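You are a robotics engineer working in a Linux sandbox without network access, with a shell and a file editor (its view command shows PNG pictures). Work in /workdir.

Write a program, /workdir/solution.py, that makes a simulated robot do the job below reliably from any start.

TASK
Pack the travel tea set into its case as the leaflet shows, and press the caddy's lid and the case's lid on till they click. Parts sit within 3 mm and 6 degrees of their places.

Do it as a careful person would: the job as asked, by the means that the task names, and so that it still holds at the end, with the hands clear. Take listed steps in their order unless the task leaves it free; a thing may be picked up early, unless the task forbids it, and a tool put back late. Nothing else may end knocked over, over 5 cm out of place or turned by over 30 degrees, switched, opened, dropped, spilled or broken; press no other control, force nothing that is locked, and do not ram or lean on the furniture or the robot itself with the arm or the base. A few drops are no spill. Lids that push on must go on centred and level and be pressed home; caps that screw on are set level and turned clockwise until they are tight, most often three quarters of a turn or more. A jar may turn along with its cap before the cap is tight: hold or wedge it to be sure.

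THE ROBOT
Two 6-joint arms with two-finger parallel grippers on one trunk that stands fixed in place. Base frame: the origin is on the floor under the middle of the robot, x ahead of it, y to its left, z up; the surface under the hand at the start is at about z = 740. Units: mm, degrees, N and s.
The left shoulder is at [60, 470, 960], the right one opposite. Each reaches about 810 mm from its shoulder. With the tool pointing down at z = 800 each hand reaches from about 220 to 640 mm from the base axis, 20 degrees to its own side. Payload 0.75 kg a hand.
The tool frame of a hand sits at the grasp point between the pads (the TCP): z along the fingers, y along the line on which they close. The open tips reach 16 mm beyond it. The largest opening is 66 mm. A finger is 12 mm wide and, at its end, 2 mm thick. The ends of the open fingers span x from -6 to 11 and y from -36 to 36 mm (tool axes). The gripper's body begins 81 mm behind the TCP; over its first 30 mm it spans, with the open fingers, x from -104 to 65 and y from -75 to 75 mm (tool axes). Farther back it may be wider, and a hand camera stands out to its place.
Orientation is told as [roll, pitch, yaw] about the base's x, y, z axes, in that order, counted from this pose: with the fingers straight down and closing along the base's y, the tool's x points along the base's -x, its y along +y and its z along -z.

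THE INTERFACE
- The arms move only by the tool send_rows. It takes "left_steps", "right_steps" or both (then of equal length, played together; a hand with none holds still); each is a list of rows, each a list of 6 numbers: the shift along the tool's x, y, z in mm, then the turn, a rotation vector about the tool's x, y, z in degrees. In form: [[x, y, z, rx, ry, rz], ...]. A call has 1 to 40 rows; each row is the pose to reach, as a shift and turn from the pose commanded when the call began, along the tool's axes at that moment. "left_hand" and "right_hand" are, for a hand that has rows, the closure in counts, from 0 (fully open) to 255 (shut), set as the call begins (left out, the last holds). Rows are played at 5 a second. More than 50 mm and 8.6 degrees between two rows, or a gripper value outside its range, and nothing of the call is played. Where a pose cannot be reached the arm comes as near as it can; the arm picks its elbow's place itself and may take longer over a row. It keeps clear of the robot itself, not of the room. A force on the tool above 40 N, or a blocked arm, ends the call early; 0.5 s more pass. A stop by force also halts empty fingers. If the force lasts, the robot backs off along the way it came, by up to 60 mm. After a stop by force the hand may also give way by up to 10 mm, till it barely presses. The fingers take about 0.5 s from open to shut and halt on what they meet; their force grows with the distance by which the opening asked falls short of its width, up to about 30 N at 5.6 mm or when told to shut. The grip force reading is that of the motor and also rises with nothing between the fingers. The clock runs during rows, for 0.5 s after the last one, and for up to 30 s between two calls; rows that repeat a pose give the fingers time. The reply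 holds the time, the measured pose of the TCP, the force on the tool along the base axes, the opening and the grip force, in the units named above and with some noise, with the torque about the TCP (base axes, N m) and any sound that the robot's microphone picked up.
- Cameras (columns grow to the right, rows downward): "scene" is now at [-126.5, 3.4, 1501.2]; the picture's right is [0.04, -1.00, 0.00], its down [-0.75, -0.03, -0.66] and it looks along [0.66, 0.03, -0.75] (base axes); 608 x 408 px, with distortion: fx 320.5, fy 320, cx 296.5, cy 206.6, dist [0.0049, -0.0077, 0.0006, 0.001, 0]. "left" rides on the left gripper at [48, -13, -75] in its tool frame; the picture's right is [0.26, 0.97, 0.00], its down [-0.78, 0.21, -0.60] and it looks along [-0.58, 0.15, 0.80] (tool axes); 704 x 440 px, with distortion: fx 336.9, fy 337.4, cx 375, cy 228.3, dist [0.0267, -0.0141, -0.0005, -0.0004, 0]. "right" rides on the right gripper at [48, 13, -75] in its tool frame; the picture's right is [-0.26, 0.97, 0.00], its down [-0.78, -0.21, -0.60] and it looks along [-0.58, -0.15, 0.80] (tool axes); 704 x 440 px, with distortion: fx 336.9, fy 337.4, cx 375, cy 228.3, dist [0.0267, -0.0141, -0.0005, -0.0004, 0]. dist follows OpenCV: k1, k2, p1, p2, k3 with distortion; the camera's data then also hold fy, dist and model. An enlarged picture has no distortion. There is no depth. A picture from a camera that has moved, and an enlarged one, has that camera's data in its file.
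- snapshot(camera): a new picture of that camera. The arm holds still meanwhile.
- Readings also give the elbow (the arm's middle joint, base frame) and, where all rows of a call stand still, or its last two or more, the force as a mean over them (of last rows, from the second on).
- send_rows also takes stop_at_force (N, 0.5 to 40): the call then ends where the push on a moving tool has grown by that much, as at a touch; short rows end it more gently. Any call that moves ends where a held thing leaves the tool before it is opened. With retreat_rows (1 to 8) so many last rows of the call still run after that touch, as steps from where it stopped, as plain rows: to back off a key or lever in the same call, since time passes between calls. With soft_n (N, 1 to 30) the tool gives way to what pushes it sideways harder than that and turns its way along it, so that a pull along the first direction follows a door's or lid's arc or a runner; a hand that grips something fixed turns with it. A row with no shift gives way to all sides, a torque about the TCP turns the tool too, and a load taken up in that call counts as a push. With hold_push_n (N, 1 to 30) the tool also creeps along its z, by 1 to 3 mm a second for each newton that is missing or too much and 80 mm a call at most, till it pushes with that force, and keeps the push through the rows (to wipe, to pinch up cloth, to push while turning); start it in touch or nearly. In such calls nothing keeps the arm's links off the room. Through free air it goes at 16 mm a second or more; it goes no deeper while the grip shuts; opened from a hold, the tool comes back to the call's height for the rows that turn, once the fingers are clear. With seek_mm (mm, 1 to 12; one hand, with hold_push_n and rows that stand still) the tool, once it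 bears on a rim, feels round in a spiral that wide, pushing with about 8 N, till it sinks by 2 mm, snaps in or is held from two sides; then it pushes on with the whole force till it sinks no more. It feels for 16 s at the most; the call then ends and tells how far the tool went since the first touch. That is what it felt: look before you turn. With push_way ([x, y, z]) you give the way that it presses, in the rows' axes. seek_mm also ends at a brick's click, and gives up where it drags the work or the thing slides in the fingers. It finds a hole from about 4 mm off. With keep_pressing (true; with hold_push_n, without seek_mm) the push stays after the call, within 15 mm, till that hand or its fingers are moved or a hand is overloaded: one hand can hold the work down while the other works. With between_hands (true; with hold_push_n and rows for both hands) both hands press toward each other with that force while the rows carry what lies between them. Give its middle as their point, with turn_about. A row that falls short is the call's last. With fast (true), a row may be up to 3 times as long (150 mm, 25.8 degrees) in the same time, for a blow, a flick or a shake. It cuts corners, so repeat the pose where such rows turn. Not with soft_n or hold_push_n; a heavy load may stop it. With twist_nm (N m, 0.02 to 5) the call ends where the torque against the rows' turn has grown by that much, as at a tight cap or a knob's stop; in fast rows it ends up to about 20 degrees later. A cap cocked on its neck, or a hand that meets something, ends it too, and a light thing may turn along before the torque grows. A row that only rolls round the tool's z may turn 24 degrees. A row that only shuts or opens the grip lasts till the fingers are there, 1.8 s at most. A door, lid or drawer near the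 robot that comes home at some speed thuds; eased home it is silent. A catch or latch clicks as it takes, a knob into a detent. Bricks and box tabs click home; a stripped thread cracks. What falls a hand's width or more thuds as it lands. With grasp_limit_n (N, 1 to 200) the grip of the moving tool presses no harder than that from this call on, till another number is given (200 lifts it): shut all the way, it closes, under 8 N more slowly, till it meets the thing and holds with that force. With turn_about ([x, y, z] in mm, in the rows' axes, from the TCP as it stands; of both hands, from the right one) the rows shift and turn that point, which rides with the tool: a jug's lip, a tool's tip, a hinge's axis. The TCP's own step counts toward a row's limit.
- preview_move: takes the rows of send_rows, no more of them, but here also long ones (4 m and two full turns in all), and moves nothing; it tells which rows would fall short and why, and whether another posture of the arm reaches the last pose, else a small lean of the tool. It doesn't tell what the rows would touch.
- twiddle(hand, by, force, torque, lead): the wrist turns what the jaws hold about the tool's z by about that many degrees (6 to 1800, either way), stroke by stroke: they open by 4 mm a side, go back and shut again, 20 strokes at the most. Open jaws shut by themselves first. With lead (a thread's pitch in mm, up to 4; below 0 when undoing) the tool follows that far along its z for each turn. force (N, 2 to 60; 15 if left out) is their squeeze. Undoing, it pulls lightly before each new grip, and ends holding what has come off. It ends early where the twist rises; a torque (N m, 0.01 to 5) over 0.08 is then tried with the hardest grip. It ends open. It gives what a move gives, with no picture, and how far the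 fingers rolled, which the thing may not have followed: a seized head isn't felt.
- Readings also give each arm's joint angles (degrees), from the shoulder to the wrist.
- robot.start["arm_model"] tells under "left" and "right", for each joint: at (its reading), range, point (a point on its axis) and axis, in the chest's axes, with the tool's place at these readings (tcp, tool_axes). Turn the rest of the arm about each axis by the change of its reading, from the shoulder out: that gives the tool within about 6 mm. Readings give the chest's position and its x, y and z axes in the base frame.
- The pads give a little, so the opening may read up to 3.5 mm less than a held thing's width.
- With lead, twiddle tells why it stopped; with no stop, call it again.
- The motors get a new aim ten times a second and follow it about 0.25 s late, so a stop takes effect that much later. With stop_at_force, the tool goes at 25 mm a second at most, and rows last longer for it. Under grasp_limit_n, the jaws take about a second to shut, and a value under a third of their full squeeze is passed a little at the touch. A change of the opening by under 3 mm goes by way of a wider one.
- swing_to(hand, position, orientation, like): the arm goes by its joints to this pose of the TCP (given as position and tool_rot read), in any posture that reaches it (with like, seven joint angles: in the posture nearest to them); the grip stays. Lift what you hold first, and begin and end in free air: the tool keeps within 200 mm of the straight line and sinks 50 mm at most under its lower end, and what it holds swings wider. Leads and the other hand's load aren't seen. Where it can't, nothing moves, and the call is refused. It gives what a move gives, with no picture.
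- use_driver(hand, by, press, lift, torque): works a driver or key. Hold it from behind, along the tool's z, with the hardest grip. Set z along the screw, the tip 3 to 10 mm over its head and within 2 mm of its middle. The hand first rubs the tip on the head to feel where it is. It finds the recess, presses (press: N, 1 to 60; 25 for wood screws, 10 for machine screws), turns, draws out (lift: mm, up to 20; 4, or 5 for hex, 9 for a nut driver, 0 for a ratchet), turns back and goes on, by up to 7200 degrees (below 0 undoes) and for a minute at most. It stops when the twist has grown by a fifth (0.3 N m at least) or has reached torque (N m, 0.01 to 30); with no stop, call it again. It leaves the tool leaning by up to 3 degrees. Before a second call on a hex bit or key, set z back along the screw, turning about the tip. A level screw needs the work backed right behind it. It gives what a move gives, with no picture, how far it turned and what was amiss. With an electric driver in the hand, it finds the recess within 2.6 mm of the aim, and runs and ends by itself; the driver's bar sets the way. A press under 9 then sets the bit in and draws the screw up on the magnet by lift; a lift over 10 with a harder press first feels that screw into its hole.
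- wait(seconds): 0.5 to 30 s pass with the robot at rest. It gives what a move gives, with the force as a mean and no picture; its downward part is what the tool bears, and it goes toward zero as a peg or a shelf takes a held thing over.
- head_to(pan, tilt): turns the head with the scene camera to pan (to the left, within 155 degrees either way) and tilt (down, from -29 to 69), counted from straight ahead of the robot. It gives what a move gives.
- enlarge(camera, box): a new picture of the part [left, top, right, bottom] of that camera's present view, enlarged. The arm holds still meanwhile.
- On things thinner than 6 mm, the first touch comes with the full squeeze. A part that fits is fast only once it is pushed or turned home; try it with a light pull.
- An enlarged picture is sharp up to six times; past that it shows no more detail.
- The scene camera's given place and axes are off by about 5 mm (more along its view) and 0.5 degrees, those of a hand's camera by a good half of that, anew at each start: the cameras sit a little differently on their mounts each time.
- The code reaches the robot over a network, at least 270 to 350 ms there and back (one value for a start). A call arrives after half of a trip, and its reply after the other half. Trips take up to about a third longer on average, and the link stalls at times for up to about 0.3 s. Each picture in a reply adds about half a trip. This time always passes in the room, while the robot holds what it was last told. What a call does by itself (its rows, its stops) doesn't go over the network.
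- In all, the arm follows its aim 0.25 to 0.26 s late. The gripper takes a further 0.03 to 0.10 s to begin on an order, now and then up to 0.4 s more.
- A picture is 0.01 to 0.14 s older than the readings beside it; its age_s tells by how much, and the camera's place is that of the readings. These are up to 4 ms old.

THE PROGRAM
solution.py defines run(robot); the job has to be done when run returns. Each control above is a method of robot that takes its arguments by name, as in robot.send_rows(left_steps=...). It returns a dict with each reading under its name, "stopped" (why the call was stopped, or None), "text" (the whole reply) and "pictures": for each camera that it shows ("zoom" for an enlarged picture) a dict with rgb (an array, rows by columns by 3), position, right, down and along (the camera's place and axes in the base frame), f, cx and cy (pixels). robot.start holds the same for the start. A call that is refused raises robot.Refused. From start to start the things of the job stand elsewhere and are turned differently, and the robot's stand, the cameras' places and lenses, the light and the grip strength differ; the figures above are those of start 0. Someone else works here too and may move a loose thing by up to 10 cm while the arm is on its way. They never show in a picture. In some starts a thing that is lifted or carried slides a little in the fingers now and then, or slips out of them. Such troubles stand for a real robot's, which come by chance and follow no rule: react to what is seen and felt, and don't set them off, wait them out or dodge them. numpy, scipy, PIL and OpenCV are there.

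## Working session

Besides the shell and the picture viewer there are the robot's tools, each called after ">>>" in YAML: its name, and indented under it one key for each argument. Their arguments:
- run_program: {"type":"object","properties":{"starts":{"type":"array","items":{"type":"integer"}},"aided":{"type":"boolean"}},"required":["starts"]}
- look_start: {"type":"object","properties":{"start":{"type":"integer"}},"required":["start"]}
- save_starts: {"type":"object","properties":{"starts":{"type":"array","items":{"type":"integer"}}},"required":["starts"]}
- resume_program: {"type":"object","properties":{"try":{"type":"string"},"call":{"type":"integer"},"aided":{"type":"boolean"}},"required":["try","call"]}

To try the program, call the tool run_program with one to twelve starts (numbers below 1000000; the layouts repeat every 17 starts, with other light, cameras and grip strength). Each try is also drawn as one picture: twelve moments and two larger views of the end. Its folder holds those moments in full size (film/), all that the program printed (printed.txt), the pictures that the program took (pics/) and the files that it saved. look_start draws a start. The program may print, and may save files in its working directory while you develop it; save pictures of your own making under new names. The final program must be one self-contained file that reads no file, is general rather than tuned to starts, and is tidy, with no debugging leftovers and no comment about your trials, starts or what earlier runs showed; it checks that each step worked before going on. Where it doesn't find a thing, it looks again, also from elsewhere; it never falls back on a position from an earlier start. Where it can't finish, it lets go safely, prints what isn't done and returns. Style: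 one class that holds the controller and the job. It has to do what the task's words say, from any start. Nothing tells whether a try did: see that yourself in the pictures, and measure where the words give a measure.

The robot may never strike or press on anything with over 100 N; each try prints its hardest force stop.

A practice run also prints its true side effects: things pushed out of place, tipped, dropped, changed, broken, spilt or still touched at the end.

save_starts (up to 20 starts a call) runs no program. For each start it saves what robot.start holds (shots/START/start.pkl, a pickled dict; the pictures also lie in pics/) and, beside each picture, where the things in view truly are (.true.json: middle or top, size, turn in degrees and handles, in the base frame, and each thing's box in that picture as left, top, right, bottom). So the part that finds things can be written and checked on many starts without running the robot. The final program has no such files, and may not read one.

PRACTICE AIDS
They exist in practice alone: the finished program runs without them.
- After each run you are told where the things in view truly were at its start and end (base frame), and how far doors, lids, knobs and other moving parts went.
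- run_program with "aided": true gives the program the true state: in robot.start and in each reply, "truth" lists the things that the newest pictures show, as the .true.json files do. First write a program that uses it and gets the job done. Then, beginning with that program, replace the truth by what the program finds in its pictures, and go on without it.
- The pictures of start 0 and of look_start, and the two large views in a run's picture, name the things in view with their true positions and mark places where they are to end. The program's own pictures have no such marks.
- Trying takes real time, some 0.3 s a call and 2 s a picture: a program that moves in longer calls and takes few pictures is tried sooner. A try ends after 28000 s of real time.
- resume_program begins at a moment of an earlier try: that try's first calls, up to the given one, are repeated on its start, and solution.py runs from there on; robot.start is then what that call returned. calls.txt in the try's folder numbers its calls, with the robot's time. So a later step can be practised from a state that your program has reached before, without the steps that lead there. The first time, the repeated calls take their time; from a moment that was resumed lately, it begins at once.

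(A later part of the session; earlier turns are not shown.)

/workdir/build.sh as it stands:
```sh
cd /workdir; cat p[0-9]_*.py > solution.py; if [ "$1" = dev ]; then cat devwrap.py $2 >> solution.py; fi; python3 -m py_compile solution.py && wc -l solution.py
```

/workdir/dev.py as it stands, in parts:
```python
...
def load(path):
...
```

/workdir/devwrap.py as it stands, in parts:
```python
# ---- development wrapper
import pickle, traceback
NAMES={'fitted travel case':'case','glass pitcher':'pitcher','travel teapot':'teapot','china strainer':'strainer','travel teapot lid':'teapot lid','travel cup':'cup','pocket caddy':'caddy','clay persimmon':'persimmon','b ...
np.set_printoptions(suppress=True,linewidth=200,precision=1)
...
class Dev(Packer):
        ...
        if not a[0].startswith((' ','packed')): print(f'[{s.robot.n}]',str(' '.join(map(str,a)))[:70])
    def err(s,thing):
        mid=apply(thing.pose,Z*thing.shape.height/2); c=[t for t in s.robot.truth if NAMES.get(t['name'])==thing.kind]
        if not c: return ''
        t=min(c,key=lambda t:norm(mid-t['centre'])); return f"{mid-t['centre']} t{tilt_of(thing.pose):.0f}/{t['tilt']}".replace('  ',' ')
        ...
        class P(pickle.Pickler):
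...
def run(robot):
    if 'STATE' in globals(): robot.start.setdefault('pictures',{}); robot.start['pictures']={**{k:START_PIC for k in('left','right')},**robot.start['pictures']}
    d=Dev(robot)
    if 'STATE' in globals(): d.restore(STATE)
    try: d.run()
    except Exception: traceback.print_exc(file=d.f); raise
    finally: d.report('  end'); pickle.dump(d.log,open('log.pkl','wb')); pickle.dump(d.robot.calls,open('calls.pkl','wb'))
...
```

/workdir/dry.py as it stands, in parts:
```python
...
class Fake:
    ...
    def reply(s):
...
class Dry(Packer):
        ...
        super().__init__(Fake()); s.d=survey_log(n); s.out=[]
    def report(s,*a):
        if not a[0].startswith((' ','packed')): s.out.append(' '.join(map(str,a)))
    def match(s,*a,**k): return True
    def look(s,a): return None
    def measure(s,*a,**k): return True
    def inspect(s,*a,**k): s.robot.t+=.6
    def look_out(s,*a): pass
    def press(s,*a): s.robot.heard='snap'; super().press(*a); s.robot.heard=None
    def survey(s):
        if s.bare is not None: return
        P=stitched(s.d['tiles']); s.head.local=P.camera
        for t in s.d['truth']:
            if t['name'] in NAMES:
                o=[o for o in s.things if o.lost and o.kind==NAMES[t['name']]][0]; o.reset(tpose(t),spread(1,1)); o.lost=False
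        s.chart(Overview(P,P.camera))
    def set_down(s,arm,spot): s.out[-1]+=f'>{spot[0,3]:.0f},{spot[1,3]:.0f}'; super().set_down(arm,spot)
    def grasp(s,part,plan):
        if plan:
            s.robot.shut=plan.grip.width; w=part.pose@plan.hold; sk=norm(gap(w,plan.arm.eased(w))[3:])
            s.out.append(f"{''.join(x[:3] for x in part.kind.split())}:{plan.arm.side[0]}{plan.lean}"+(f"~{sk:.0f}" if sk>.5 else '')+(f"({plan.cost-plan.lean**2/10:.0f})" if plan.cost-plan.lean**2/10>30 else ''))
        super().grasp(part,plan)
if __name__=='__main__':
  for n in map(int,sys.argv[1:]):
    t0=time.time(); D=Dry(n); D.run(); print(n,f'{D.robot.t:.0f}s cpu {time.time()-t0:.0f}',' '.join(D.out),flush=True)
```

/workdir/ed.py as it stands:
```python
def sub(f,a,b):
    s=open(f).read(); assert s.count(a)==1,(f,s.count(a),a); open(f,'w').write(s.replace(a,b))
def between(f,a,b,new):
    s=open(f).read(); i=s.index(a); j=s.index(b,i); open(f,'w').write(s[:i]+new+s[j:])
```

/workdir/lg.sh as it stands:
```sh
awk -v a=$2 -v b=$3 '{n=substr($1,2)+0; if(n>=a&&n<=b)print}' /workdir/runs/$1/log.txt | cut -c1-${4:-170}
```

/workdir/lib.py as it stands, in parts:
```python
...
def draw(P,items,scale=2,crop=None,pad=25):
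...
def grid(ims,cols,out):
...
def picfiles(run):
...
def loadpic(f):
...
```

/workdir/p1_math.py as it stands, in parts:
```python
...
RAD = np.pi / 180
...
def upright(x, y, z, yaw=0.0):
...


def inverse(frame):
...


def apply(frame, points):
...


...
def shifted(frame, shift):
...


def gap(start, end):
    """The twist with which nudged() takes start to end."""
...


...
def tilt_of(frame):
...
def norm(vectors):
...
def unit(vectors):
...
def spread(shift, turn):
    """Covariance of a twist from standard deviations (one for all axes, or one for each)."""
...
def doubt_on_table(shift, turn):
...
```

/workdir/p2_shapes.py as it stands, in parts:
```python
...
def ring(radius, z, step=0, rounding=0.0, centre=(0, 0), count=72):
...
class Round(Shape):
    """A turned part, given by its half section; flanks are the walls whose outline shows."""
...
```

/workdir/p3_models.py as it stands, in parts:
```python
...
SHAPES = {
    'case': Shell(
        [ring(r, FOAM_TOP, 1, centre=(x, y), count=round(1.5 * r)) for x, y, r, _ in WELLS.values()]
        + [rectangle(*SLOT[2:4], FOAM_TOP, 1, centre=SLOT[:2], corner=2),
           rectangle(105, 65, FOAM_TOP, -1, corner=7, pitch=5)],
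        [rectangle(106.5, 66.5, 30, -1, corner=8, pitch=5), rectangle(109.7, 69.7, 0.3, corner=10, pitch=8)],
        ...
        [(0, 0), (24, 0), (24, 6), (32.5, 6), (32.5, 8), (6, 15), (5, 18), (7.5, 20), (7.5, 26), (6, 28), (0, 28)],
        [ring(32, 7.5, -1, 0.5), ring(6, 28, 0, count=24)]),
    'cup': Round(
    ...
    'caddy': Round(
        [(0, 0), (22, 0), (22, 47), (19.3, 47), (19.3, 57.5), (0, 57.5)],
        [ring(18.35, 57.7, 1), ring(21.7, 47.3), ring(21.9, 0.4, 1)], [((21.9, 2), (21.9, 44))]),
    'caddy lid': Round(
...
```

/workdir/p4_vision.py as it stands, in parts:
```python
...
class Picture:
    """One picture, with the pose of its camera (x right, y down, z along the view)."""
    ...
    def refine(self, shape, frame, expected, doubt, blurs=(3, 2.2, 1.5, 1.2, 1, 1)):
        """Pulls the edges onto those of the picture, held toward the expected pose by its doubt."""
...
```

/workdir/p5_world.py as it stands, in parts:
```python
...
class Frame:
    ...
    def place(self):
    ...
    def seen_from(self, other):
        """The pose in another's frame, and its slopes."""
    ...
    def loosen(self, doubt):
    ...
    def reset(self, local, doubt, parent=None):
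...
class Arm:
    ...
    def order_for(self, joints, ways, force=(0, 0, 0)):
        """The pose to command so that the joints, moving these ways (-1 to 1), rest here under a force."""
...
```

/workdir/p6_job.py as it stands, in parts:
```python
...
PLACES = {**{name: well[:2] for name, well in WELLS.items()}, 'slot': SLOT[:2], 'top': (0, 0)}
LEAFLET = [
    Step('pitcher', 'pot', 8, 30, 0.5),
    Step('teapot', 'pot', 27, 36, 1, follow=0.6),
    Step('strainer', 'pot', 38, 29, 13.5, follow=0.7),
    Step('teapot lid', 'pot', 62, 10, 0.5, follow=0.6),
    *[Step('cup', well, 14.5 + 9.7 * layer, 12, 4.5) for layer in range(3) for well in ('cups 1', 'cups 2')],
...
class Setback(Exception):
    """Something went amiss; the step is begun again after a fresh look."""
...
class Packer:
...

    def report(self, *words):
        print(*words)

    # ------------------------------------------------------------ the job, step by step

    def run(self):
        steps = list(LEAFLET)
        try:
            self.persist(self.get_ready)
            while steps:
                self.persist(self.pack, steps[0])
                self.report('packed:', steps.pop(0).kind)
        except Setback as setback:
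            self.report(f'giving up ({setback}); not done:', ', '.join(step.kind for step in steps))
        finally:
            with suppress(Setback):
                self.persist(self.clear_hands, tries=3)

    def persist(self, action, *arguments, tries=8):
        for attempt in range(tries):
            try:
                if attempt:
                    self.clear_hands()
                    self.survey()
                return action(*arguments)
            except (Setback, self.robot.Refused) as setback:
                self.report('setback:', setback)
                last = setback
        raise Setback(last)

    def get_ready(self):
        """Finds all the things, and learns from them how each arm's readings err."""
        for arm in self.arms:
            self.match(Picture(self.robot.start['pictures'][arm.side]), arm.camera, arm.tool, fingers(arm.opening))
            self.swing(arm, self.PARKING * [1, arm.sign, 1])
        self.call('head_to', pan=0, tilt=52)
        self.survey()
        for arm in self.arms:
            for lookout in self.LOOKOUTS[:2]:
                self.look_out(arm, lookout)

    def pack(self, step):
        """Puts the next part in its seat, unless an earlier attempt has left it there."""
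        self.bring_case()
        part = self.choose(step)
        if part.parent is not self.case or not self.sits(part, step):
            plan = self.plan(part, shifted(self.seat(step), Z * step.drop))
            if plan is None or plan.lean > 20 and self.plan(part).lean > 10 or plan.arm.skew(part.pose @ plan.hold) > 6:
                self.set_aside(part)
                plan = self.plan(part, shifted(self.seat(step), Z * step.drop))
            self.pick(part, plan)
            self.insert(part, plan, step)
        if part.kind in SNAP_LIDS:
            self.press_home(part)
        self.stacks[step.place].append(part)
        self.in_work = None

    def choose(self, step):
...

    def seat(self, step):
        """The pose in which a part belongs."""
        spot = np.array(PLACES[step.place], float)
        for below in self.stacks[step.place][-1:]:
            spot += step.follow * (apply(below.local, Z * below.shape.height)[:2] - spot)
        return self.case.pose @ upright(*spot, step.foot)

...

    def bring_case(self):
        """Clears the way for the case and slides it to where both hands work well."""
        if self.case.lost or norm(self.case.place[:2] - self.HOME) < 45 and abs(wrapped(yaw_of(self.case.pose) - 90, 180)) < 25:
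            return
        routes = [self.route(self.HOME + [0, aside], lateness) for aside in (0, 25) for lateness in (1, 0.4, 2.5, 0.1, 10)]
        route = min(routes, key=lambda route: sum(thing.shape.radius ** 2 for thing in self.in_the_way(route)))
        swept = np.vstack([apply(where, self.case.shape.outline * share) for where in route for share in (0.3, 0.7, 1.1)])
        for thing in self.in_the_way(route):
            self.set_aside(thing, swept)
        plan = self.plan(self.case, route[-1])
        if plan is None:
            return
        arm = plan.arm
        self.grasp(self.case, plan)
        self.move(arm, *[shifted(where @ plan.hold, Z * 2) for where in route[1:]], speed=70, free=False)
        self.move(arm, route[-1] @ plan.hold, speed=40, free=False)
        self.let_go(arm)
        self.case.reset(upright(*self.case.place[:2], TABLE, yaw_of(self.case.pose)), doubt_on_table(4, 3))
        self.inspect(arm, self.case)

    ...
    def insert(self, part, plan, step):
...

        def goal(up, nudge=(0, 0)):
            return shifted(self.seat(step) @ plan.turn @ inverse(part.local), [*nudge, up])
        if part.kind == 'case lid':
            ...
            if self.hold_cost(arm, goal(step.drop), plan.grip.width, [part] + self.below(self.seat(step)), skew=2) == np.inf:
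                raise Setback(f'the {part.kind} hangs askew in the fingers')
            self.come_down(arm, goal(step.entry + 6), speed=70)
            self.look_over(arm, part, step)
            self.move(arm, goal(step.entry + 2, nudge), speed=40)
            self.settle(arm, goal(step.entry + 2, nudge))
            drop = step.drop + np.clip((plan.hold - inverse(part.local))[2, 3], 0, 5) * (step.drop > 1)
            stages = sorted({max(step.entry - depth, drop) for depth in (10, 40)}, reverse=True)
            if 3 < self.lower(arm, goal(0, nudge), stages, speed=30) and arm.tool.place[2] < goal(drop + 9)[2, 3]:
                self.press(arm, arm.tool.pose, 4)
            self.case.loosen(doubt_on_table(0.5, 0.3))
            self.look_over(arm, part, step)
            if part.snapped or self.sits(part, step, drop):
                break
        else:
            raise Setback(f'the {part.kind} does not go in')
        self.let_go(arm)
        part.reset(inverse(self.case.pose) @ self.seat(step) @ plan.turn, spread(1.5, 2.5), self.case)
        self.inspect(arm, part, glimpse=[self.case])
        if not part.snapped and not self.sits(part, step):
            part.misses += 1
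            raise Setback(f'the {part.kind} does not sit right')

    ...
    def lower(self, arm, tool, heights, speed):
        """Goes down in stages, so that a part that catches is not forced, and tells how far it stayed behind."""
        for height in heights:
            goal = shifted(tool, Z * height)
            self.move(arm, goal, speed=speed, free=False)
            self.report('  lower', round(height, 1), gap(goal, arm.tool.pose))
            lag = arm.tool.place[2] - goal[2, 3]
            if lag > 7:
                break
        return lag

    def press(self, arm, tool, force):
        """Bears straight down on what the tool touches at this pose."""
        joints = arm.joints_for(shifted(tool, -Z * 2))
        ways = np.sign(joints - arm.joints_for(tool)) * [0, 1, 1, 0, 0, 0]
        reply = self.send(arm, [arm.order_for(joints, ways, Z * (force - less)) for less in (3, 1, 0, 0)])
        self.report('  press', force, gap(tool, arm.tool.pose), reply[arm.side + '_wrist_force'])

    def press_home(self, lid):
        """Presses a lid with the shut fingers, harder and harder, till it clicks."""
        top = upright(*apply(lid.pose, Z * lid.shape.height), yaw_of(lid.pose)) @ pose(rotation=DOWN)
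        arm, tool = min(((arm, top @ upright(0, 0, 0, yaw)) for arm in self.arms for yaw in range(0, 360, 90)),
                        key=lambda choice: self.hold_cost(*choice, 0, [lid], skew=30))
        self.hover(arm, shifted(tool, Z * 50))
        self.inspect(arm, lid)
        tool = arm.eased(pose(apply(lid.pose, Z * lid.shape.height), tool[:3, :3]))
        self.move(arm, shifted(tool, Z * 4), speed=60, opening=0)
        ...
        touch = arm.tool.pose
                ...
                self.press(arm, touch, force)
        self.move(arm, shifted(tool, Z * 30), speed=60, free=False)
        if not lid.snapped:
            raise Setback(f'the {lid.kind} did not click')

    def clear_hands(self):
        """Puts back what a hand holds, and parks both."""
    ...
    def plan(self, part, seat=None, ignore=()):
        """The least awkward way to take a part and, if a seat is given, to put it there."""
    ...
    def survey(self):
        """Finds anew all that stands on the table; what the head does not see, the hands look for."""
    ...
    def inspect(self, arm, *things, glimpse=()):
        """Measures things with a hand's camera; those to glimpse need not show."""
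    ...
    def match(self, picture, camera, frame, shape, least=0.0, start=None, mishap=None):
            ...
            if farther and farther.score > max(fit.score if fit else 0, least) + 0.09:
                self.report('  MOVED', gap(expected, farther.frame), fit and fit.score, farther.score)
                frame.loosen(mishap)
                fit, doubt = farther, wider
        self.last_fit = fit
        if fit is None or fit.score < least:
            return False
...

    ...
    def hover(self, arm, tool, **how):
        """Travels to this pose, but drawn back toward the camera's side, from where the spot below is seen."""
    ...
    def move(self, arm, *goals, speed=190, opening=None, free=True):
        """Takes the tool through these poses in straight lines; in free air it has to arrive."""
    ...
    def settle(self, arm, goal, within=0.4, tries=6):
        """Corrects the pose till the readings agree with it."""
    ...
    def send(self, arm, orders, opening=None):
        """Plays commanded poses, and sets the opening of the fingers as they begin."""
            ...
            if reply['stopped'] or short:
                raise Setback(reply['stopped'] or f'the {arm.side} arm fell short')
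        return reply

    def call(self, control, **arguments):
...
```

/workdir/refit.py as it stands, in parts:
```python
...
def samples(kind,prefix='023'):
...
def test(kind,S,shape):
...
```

View /workdir/v/a.png

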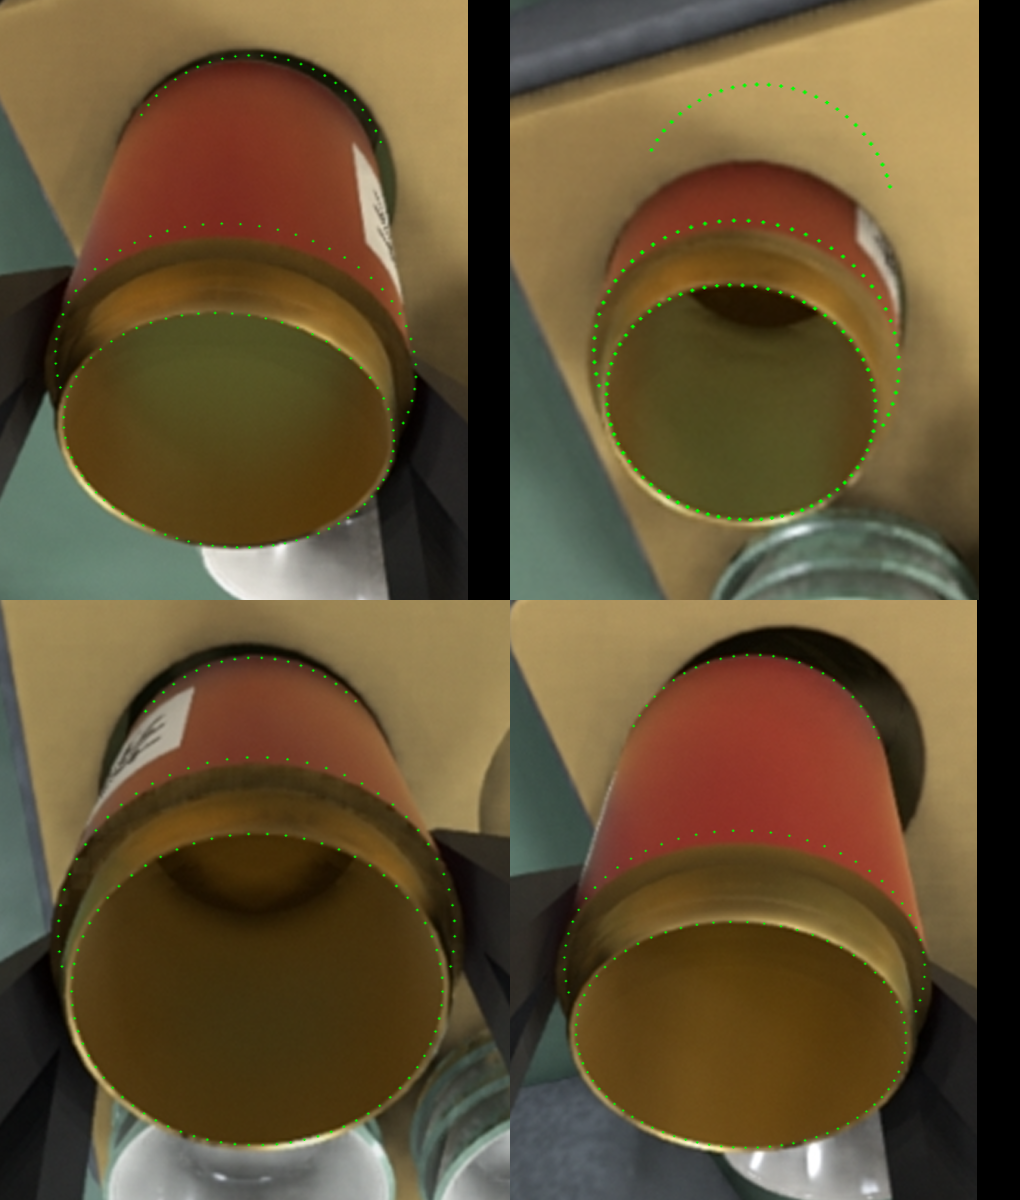

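```bash
cd /workdir; cat > t16.py <<'E'
from refit import *
def allsamples(kind,prefixes=('023','024'),per=5):
    out=[]
    for p in prefixes:
      for d in sorted(glob.glob(f'/workdir/runs/{p}*/log.pkl'))[::2]:
        run=d.split('/')[-2]; L=pickle.load(open(d,'rb')); P=dict(zip(*picfiles(run)))
        E=[x for x in L if x['kind']==kind and x['fit'] is not None and x['score']>0.45 and norm(x['fit'][:3,3])<190 and x['n'] in P]
        for e in E[:per]:
            Q=loadpic(P[e['n']]); back=inverse(e['cam']); Q.screens=[(SHAPES[k],back@w) for k,w in e['screens']]; out.append((Q,e))
    return out
if __name__=='__main__':
  A=allsamples('caddy'); print(len(A)); sec=SHAPES['caddy'].section
  for rn,zn,rs,zs,rf,fl in [(18.35,57.7,21.7,47.3,21.9,21.9),(18.35,57.7,22,48.5,21.9,21.9),(18.35,57.7,22,49.2,21.9,21.9),(18.35,57.7,22,50,21.9,21.9),(18.35,57.7,22.3,49.5,21.9,21.9),(18.35,57.7,22.3,50.3,21.9,21.9),(18.35,57.7,22.6,50.3,21.9,21.9),(18.35,57.7,22.3,51,21.9,21.9)]:
    sh=Round(sec,[ring(rn,zn,1),ring(rs,zs),ring(rf,.4,0)],[((fl,2),(fl,44))]); R=[]
    for Q,e in A:
        f=Q.refine(sh,e['fit'],e['fit'],spread(3,3)); w=e['cam']@f.frame; a=unit(e['cam'][:3,2]*[1,1,0])
        R.append([f.score,w[:3,2]@a/RAD,w[2,3]-740 if e['before'][2,3]<742 else np.nan])
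    print(rn,zn,rs,zs,rf,fl,np.nanmean(R,0),np.nanstd(R,0))
E
OMP_NUM_THREADS=1 python3 t16.py
```

```text
60
18.35 57.7 21.7 47.3 21.9 21.9 [ 0.57 -0.23  0.62] [0.04 0.43 0.89]
18.35 57.7 22 48.5 21.9 21.9 [ 0.59 -0.22  0.62] [0.05 0.42 0.89]
18.35 57.7 22 49.2 21.9 21.9 [ 0.63 -0.2   0.62] [0.05 0.42 0.9 ]
18.35 57.7 22 50 21.9 21.9 [ 0.7 -0.2  0.6] [0.05 0.45 0.89]
18.35 57.7 22.3 49.5 21.9 21.9 [ 0.59 -0.22  0.49] [0.04 0.46 0.89]
18.35 57.7 22.3 50.3 21.9 21.9 [ 0.63 -0.19  0.41] [0.05 0.6  0.9 ]
18.35 57.7 22.6 50.3 21.9 21.9 [ 0.53 -0.38  0.56] [0.03 0.75 0.88]
18.35 57.7 22.3 51 21.9 21.9 [ 0.63 -0.23  0.41] [0.04 0.48 0.89]
```

```bash
cd /workdir; python3 - <<'E'
from lib import *
ims=[]
run='024_start35'; L=pickle.load(open(f'runs/{run}/log.pkl','rb')); F=dict(zip(*picfiles(run)))
for kind,idx in (('pitcher',2),('teapot',3),('strainer',3),('teapot lid',-3),('caddy lid',2),('teapot lid',-1)):
    e=[x for x in L if x['kind']==kind and x['fit'] is not None and norm(x['fit'][:3,3])<190 and x['score']>.4][idx]; P=loadpic(F[e['n']])
    back=inverse(e['cam']); P.screens=[(SHAPES[k],back@w) for k,w in e['screens']]
    ims.append(draw(P,[(SHAPES[kind],e['fit'],(0,0,255))],3,crop=470,pad=12))
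grid(ims,3,'v/a.png')
E
```

```text
(no output)
```

View /workdir/v/a.png

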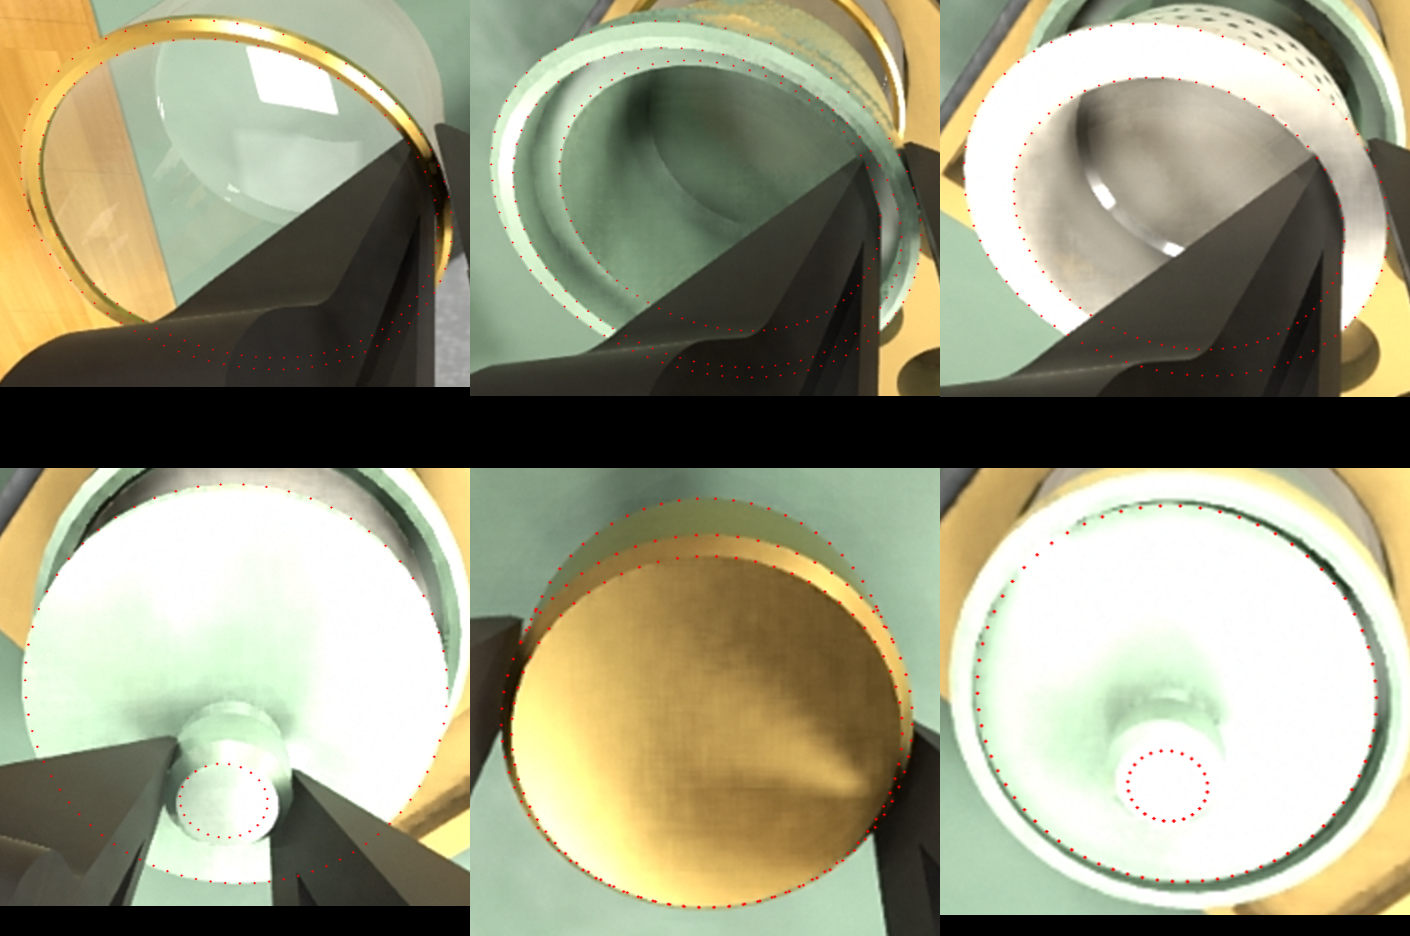

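```bash
cd /workdir; cat > t17.py <<'E'
from t16 import *
kind=sys.argv[1]; sec=SHAPES[kind].section
if kind=='caddy':
    p=np.array([18.35,57.7,22,50,21.9,.4,21.9]); free=[0,2,3,4,5,6]
    mk=lambda p:Round(sec,[ring(p[0],p[1],1),ring(p[2],p[3]),ring(p[4],p[5],0)],[((p[6],2),(p[6],48))])
    A=allsamples(kind,per=6)[::2]
else:
    p=np.array([32,7.5,6,28]); free=[2,3]
    mk=lambda p:Round(sec,[ring(p[0],p[1],-1,.5),ring(p[2],p[3],0,count=24)])
    A=allsamples(kind,per=9)[::2]
def ev(p):
    sh=mk(p); R=[]
    for Q,e in A:
        f=Q.refine(sh,e['fit'],e['fit'],spread(3,3)); w=e['cam']@f.frame; a=unit(e['cam'][:3,2]*[1,1,0]); on=e['before'][2,3]<742
        R.append([f.score,w[:3,2]@a/RAD if on else np.nan,w[2,3]-740 if on else np.nan])
    return np.nanmean(R,0)
best=ev(p); print(len(A),p,best)
for st in (.8,.4,.2,.2):
    for i in free:
        for s in (st,-st):
            q=p.copy(); q[i]+=s*(.5 if i%2==0 and kind=='caddy' else 1); r=ev(q)
            if r[0]>best[0]: p,best=q,r; break
    print(p,np.array2string(best,precision=3))
E
export OMP_NUM_THREADS=1; python3 t17.py caddy > /tmp/a.txt & python3 t17.py 'teapot lid' >/tmp/b.txt; wait; cat /tmp/a.txt /tmp/b.txt
```

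```text
36 [18.35 57.7  22.   50.   21.9   0.4  21.9 ] [ 0.71 -0.13  0.56]
[18.35 57.7  22.   50.   21.9   0.4  21.9 ] [ 0.707 -0.125  0.557]
[18.35 57.7  22.   50.4  21.9   0.4  21.9 ] [ 0.712 -0.145  0.532]
[18.35 57.7  22.   50.2  21.9   0.4  21.9 ] [ 0.712 -0.133  0.548]
[18.35 57.7  22.   50.2  21.9   0.4  21.9 ] [ 0.712 -0.133  0.548]
54 [32.   7.5  6.  28. ] [0.58 0.19 0.64]
[32.   7.5  6.8 27.2] [0.664 0.122 0.607]
[32.   7.5  7.2 27.2] [0.667 0.082 0.556]
[32.   7.5  7.  27.2] [0.692 0.086 0.57 ]
[32.   7.5  7.  27.2] [0.692 0.086 0.57 ]
```

```bash
cd /workdir; for s in 34 35 36 37 44 47 50; do echo "== $s"; tail -n 14 runs/024_start$s/log.txt | grep 'sits\|press\|HEARD' | cut -c1-70 | cut -d']' -f2- | tr '\n' ';' | tr -s ' '; echo; done; python3 - <<'E'
import pickle
for s in (34,35,46):
    C=pickle.load(open(f'/workdir/runs/024_start{s}/calls.pkl','rb'))
    print([(c[0],t['centre'][2],t['foot_top_z']) for c in C[-24:] for t in c[3].get('truth',[]) if t['name']=='travel case lid'][-4:])
print([t for t in C[1][3]['truth'] if 'case' in t['name']])
E
```

```text
== 34
 press 4 [-0.5 -1. -4.2 -0.3 0.1 -0. ] [0.3, 0.6, 5.7]; sits case lid [-0.1 0.4 0.7] 0.2; HEARD snap; press 8 [ 0.3 0.2 -0.1 -0.1 -0.1 -0. ] [2.7, -2.7, 19.3; press 14 [ 0.4 0.2 -0.1 -0.2 -0.2 0. ] [-1.1, 1.3, 18.; press 19 [ 0.4 0.4 -0. -0.2 -0.4 0. ] [-4.9, 6.0, 19.;
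== 35
 press 4 [ 0. -1.5 -3.8 -0.4 0.1 0. ] [5.1, 7.4, 12.8]; sits case lid [-0.2 0.3 0.6] 0.1; HEARD snap; press 8 [ 0.1 0. 0.1 -0.2 -0.1 0. ] [-4.5, 7.6, 11.2]; press 14 [ 0.1 0.1 0.1 -0.4 -0.1 0. ] [-1.1, 1.6, 19.0; press 19 [ 0.2 0.2 0. -0.3 -0.1 0. ] [4.1, -6.9, 26.4;
== 36
 press 4 [ 0.1 -0.3 -1.7 0. -0. -0. ] [-2.5, -5.5, 6.7]; sits case lid [-0.4 0.2 0.6] 0.3; HEARD snap; press 8 [ 0.5 0.1 -1.8 0.1 -0.3 0. ] [0.9, -2.3, 14.2; press 14 [ 0.5 0.3 -2. 0.2 -0.7 -0. ] [2.6, -6.0, 19.; press 19 [ 0.4 0.4 -2.1 0.3 -0.8 -0. ] [-1.0, 1.3, 17.;
== 37
 press 4 [-0.5 -2.7 -7.1 -0.7 0.2 -0.1] [0.9, 2.4, 9.9]; sits case lid [-0. 0.4 1. ] 0.2; HEARD snap; press 8 [-0.2 0.8 -2.4 0.1 0.1 0. ] [-4.3, 5.8, 10.4]; press 14 [-0.1 0.9 -2.4 0.2 -0. -0. ] [1.3, -2.7, 20.2; press 19 [-0. 0.8 -2.4 0.2 -0.2 -0. ] [-0.8, 2.9, 24.1;
== 44
 sits case lid [1.5 2.7 7.2] 0.2; press 4 [-1. -3. -6.1 -0.8 0.3 0. ] [4.9, 7.5, 12.6]; sits case lid [-0.4 -0.1 0.1] 0.5; HEARD snap; press 8 [-0. -0.2 -0.3 0. -0.4 -0.1] [2.0, -3.1, 17.5]; press 14 [ 0.1 -0.1 -0.3 -0.1 -0.6 -0.1] [5.4, -10.0, 23.; press 19 [ 0.1 -0.1 -0.4 -0. -0.7 -0.1] [3.7, -9.2, 28.2;
== 47
 press 4 [ 1. 0.4 -2.5 0.2 -0.2 -0. ] [5.0, 8.2, 11.4]; sits case lid [0.3 1.9 1.5] 0.1; HEARD snap; press 8 [ 0.3 0.1 -0. -0.1 0.1 0.1] [1.6, -3.1, 20.8; press 14 [ 0.3 0.2 -0.1 -0.5 0.3 0. ] [5.6, -7.5, 25.; press 19 [ 0.3 0.2 -0. -0.7 0.5 0.1] [6.1, -5.3, 28.;
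== 50
 press 4 [-1. -1.7 -4.6 -0.4 0.3 -0.2] [4.2, 6.8, 11.4]; sits case lid [-0.3 -0.1 0.1] 0.4; HEARD snap; press 8 [ 0.1 0.1 -0.1 -0.1 -0.1 -0. ] [-0.9, 0.2, 16.9]; press 14 [ 0.1 0.1 -0.2 -0.1 -0.2 0. ] [6.9, -10.3, 24.; press 19 [ 0.2 0.1 -0.2 -0.1 -0.4 -0. ] [5.8, -8.8, 28.3;
[(610, 817.0, [771.0, 863.0]), (611, 817.0, [771.0, 863.0]), (612, 817.0, [771.0, 863.0]), (613, 817.0, [771.0, 863.0])]
[(533, 817.0, [771.0, 863.0]), (534, 817.0, [771.0, 863.0]), (535, 817.0, [771.0, 863.0]), (536, 817.0, [771.0, 863.0])]
[(602, 816.0, [770.0, 862.0]), (603, 816.0, [770.0, 862.0]), (604, 816.0, [770.0, 862.0]), (605, 816.0, [770.0, 862.0])]
[{'name': 'fitted travel case', 'centre': [559.0, 38.0, 759.0], 'size': [220.0, 140.0, 38.0], 'yaw': 90.0, 'tilt': 0, 'foot_top_z': [740.0, 778.0]}, {'name': 'travel case lid', 'centre': [631.0, -225.0, 786.0], 'size': [220.0, 140.0, 92.0], 'yaw': -161.0, 'tilt': 0, 'foot_top_z': [740.0, 832.0]}]
```

```bash
cd /workdir; python3 - <<'E'
from ed import *
f='p3_models.py'
sub(f,"(22, 47), (19.3, 47), (19.3, 57.5), (0, 57.5)]","(22, 50), (19.3, 50), (19.3, 57.7), (0, 57.7)]")
sub(f,"ring(21.7, 47.3), ring(21.9, 0.4, 1)], [((21.9, 2), (21.9, 44))]","ring(22, 50.2), ring(21.9, 0.4)], [((21.9, 2), (21.9, 48))]")
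sub(f,"ring(6, 28, 0, count=24)","ring(7, 27.2, 0, count=24)")
f='p6_job.py'
between(f,"    def seat(","    def bring_case",'''    def seat(self, step, follow=0):
        """The pose in which a part belongs, or a share of the way from there to the middle of the part below."""
        spot = np.array(PLACES[step.place], float)
        for below in self.stacks[step.place][-1:]:
            spot += follow * (apply(below.local, Z * below.shape.height)[:2] - spot)
        return self.case.pose @ upright(*spot, step.foot)

    def sits(self, part, step, above=0.0):
        """Whether a part lies level in its seat, or at most so far above it. Wells and rims hold most parts centred."""
        off, tilt = gap(self.seat(step), part.pose), tilt_of(part.pose)
        self.report('  sits', part.kind, off[:3], round(tilt, 1))
        leeway = 2.2 + 0.3 * part.misses if part.kind in ('cup', 'teapot lid') else 4
        return norm(off[:2]) < leeway and tilt < 5 and -4 < off[2] < above + 4 - tilt * RAD * part.shape.radius / 2

''')
sub(f,"""        def goal(up, nudge=(0, 0)):
            return shifted(self.seat(step) @ plan.turn""","""        def goal(up, nudge=(0, 0), follow=step.follow):
            return shifted(self.seat(step, follow) @ plan.turn""")
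sub(f,"""            if 3 < self.lower(arm, goal(0, nudge), stages, speed=30) and arm.tool.place[2] < goal(drop + 9)[2, 3]:
                self.press(arm, arm.tool.pose, 4)
            self.case.loosen(doubt_on_table(0.5, 0.3))
""","""            lag = self.lower(arm, goal(0, nudge), stages, speed=30)
            if lag > 3 and arm.tool.place[2] < goal(drop + 9)[2, 3]:
                self.press(arm, arm.tool.pose, 4)
            elif lag <= 3 and step.place == 'pot':
                self.settle(arm, goal(drop, follow=0), 0.6, tries=3)   # draws the nested parts to the middle of their well
            for thing in [self.case] + self.stacks[step.place]:
                thing.loosen(doubt_on_table(0.5, 0.3))
""")
sub(f,"part.reset(inverse(self.case.pose) @ self.seat(step) @ plan.turn, spread(1.5, 2.5), self.case)","part.reset(inverse(self.case.pose) @ self.seat(step) @ plan.turn, spread(1.5, 2.5), self.case)")
E
cat > t18.py <<'E'
from refit import *
for kind in ('teapot lid','caddy'): test(kind,samples(kind,'02[34]'),SHAPES[kind])
E
OMP_NUM_THREADS=1 python3 t18.py; OMP_NUM_THREADS=1 python3 dry.py 17 | cut -c1-300;  bash lg.sh 024_start34 410 432 130; bash lg.sh 024_start38 112 123 130
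```

```text
teapot lid 24 mean [0.3  0.   0.06 0.38 0.07 0.18 0.14 0.72] sd [1.21 1.07 0.39 1.31 1.08 0.46 0.36 0.07]
caddy      24 mean [-1.12 -0.19  0.06 -0.03 -0.12  1.09  0.07  0.68] sd [0.55 0.52 0.29 0.41 0.47 0.43 0.25 0.05]
17 703s cpu 12 tealid:r0>475,-410 cup:l0>500,185 per:l0>390,185 cas:r5 pit:r5 tea:r10 str:r10 tealid:r15 cup:l5 cup:l15 cup:l25>540,215 cup:l5 cup:l15 cup:l5 cup:l15 cad:l5 cadlid:l5 sco:r10 per:l20(106) caslid:r5
[412 715s]   lower 4.6 [ 0.1 -0.2  1.6 -0.1 -0.1 -0.2]
[413 715s]     see case 0.71/36 [ 3.2 1.4 -1.1] t0/0 | cup 0.59/46 [ 1.9 0.3 -1.1] t0/0 | cup 0.62/79 [ 2.7 0.6 -1.3] t0/0
[413 715s]   sits cup [-0.9  0.1  6.1] 0.1
[417 721s]     see case 0.71/51 [ 2.7 1. -1.1] t0/0 | cup 0.75/90 [ 1.3 -0. -1.5] t0/0
[417 721s]   sits cup [-0.7 -0.1 -0.1] 0.2
[417 721s] packed: cup
[417 721s]   grasp caddy [327. 228.] left lean 10 cost 16
[419 725s]     see caddy 0.04/142 [-26.3 -88.1 -0.2] t0/0
[419 725s] setback: the caddy is not where it was
[428 730s]     identify 6 lost [] case 0.76/273 [ 2.4 0.3 -0.6] t0/0 | persimmon 0.78/72 [ 4.4 0.3 -0.1] t0/0
[428 730s]   grasp caddy [359. 317.] left lean 10 cost 17
[430 741s]     see caddy 0.64/142 [ 6.1 0.4 -0.3] t0/0
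[432 744s]     see caddy 0.57/137 [ 5.9 0.3 -0.3] t0/0
[117 212s]    width 1.8
[119 214s]     see pitcher 0.60/60 [ 7.8 4. -0.3] t1/1
[121 222s]     see case 0.69/125 [5.6 1.7 0.4] t0/0 | pitcher 0.52/62 [ 5.6 2.7 -0.7] t3/5
[121 222s] setback: the pitcher hangs askew in the fingers
[123 229s]     see pitcher 0.59/60 [9.2 4.2 0.5] t0/1
```

```bash
cd /workdir; python3 - <<'E'
from ed import *
f='p6_job.py'
sub(f,"""    def report(self, *words):
        print(*words)

""","")
between(f,"    def run(self):","    def get_ready",'''    def run(self):
        steps = list(LEAFLET)
        try:
            self.persist(self.get_ready)
            while steps:
                self.persist(self.pack, steps[0])
                steps.pop(0)
        except Exception as trouble:
            print(f'Giving up: {trouble}. Not done:', ', '.join(step.kind for step in steps))
        try:
            self.persist(self.clear_hands, tries=3)
        except Setback as setback:
            print(f'The hands are not clear: {setback}.')

    def persist(self, action, *arguments, tries=8):
        """Does something; after a setback it frees the hands, looks at all again and begins anew."""
        for attempt in range(tries):
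            try:
                if attempt:
                    self.clear_hands()
                    self.survey()
                return action(*arguments)
            except (Setback, self.robot.Refused) as setback:
                print(f'Setback: {setback}.')
                last = setback
        raise Setback(last)

''')
sub(f,"""        self.stacks[step.place].append(part)
        self.in_work = None
""","""        off = gap(self.seat(step), part.pose)[:2]
        print(f'Packed the {part.kind}: {norm(off):.1f} mm, {tilt_of(part.pose):.0f} deg off' + ', clicked' * part.snapped)
        self.stacks[step.place].append(part)
        self.in_work = None
""")
sub(f,"        self.report('  sits', part.kind, off[:3], round(tilt, 1))\n","")
sub(f,"            self.report('  lower', round(height, 1), gap(goal, arm.tool.pose))\n","")
sub(f,"""        reply = self.send(arm, [arm.order_for(joints, ways, Z * (force - less)) for less in (3, 1, 0, 0)])
        self.report('  press', force, gap(tool, arm.tool.pose), reply[arm.side + '_wrist_force'])
""","""        self.send(arm, [arm.order_for(joints, ways, Z * (force - less)) for less in (3, 1, 0, 0)])
""")
sub(f,"                self.report('  MOVED', gap(expected, farther.frame), fit and fit.score, farther.score)\n","")
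sub(f,"        self.last_fit = fit\n","")
sub(f,"""                raise Setback(reply['stopped'] or f'the {arm.side} arm fell short')
        return reply
""","""                raise Setback(reply['stopped'] or f'the {arm.side} arm fell short')
""")
sub(f,"""        self.move(arm, shifted(tool, Z * 30), speed=60, free=False)
        if not lid.snapped:
            raise Setback(f'the {lid.kind} did not click')
""","""        self.hover(arm, shifted(tool, Z * 50), speed=100)
        self.inspect(arm, lid, glimpse=[self.case])
        if not lid.snapped:
            raise Setback(f'the {lid.kind} did not click')
""")
f='devwrap.py'
between(f,"    def report(s,*a):","    def err(",'''    def report(s,*a):
        if s.robot.t: _print(f'[{s.robot.n} {s.robot.t:.0f}s]',*a,file=s.f,flush=True)
        if not a[0].startswith((' ','packed')): _print(f'[{s.robot.n}]',str(' '.join(map(str,a)))[:70])
    def say(s,*a):
        t=' '.join(a)
        s.report('packed: '+t[11:].split(':')[0] if t.startswith('Packed') else t.replace('Setback','setback').replace('Giving','giving'))
        if t.startswith('Giving'): traceback.print_exc(file=s.f)
    def sits(s,part,step,above=0.):
        s.report('  sits',part.kind,gap(s.seat(step),part.pose)[:3],round(tilt_of(part.pose),1)); return super().sits(part,step,above)
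    def lower(s,arm,tool,heights,speed):
        lag=super().lower(arm,tool,heights,speed); h=arm.tool.place[2]-tool[2,3]-lag; s.report('  lower',round(h,1),gap(shifted(tool,Z*h),arm.tool.pose)); return lag
    def press(s,arm,tool,force):
        super().press(arm,tool,force); s.report('  press',force,gap(tool,arm.tool.pose),s.robot.last[arm.side+'_wrist_force'])
    def match(s,picture,camera,frame,shape,least=0.,**k):
        fits=[]; exp=frame.seen_from(camera)[0]
        def fit(*a): fits.append(Picture.fit(picture,*a)); return fits[-1]
        picture.fit=fit
        try: return super().match(picture,camera,frame,shape,least,**k)
        finally:
            del picture.fit; s.last_fit=fits[0]
            if len(fits)>1 and fits[1] and fits[1].score>max(fits[0].score if fits[0] else 0,least)+.09:
                s.last_fit=fits[1]; s.report('  MOVED',gap(exp,fits[1].frame),fits[0] and round(fits[0].score,2),round(fits[1].score,2))
''')
sub(f,"import pickle, traceback\n","import pickle, traceback, builtins\n_print=builtins.print\n")
sub(f,"    d=Dev(robot)\n","    d=Dev(robot); globals()['print']=d.say\n")
sub('dry.py',"""    def report(s,*a):
        if not a[0].startswith((' ','packed')): s.out.append(' '.join(map(str,a)))
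""","""        import lib; lib.print=lambda *a: a[0].startswith('Packed') or s.out.append(' '.join(a))
""")
E
OMP_NUM_THREADS=1 python3 dry.py 18 | cut -c1-300; bash build.sh dev; grep -n 'self.report\|last_fit' p*.py; python3 -m pyflakes p6_job.py 2>/dev/null | head -0; cat p[0-9]_*.py | awk 'length>140' | wc -l
```

```text
18 664s cpu 5 pit:r0>460,-335 sco:l5>615,585 tealid:l0>560,415 cas:l5 pit:r0 tea:r0 str:r0 tealid:l10 cup:l0 cup:l0 cup:l0 cup:l0 cup:l0 cup:l0 cad:l0 cadlid:l0 sco:l15 per:l0(150) caslid:r10
1656 solution.py
1
```

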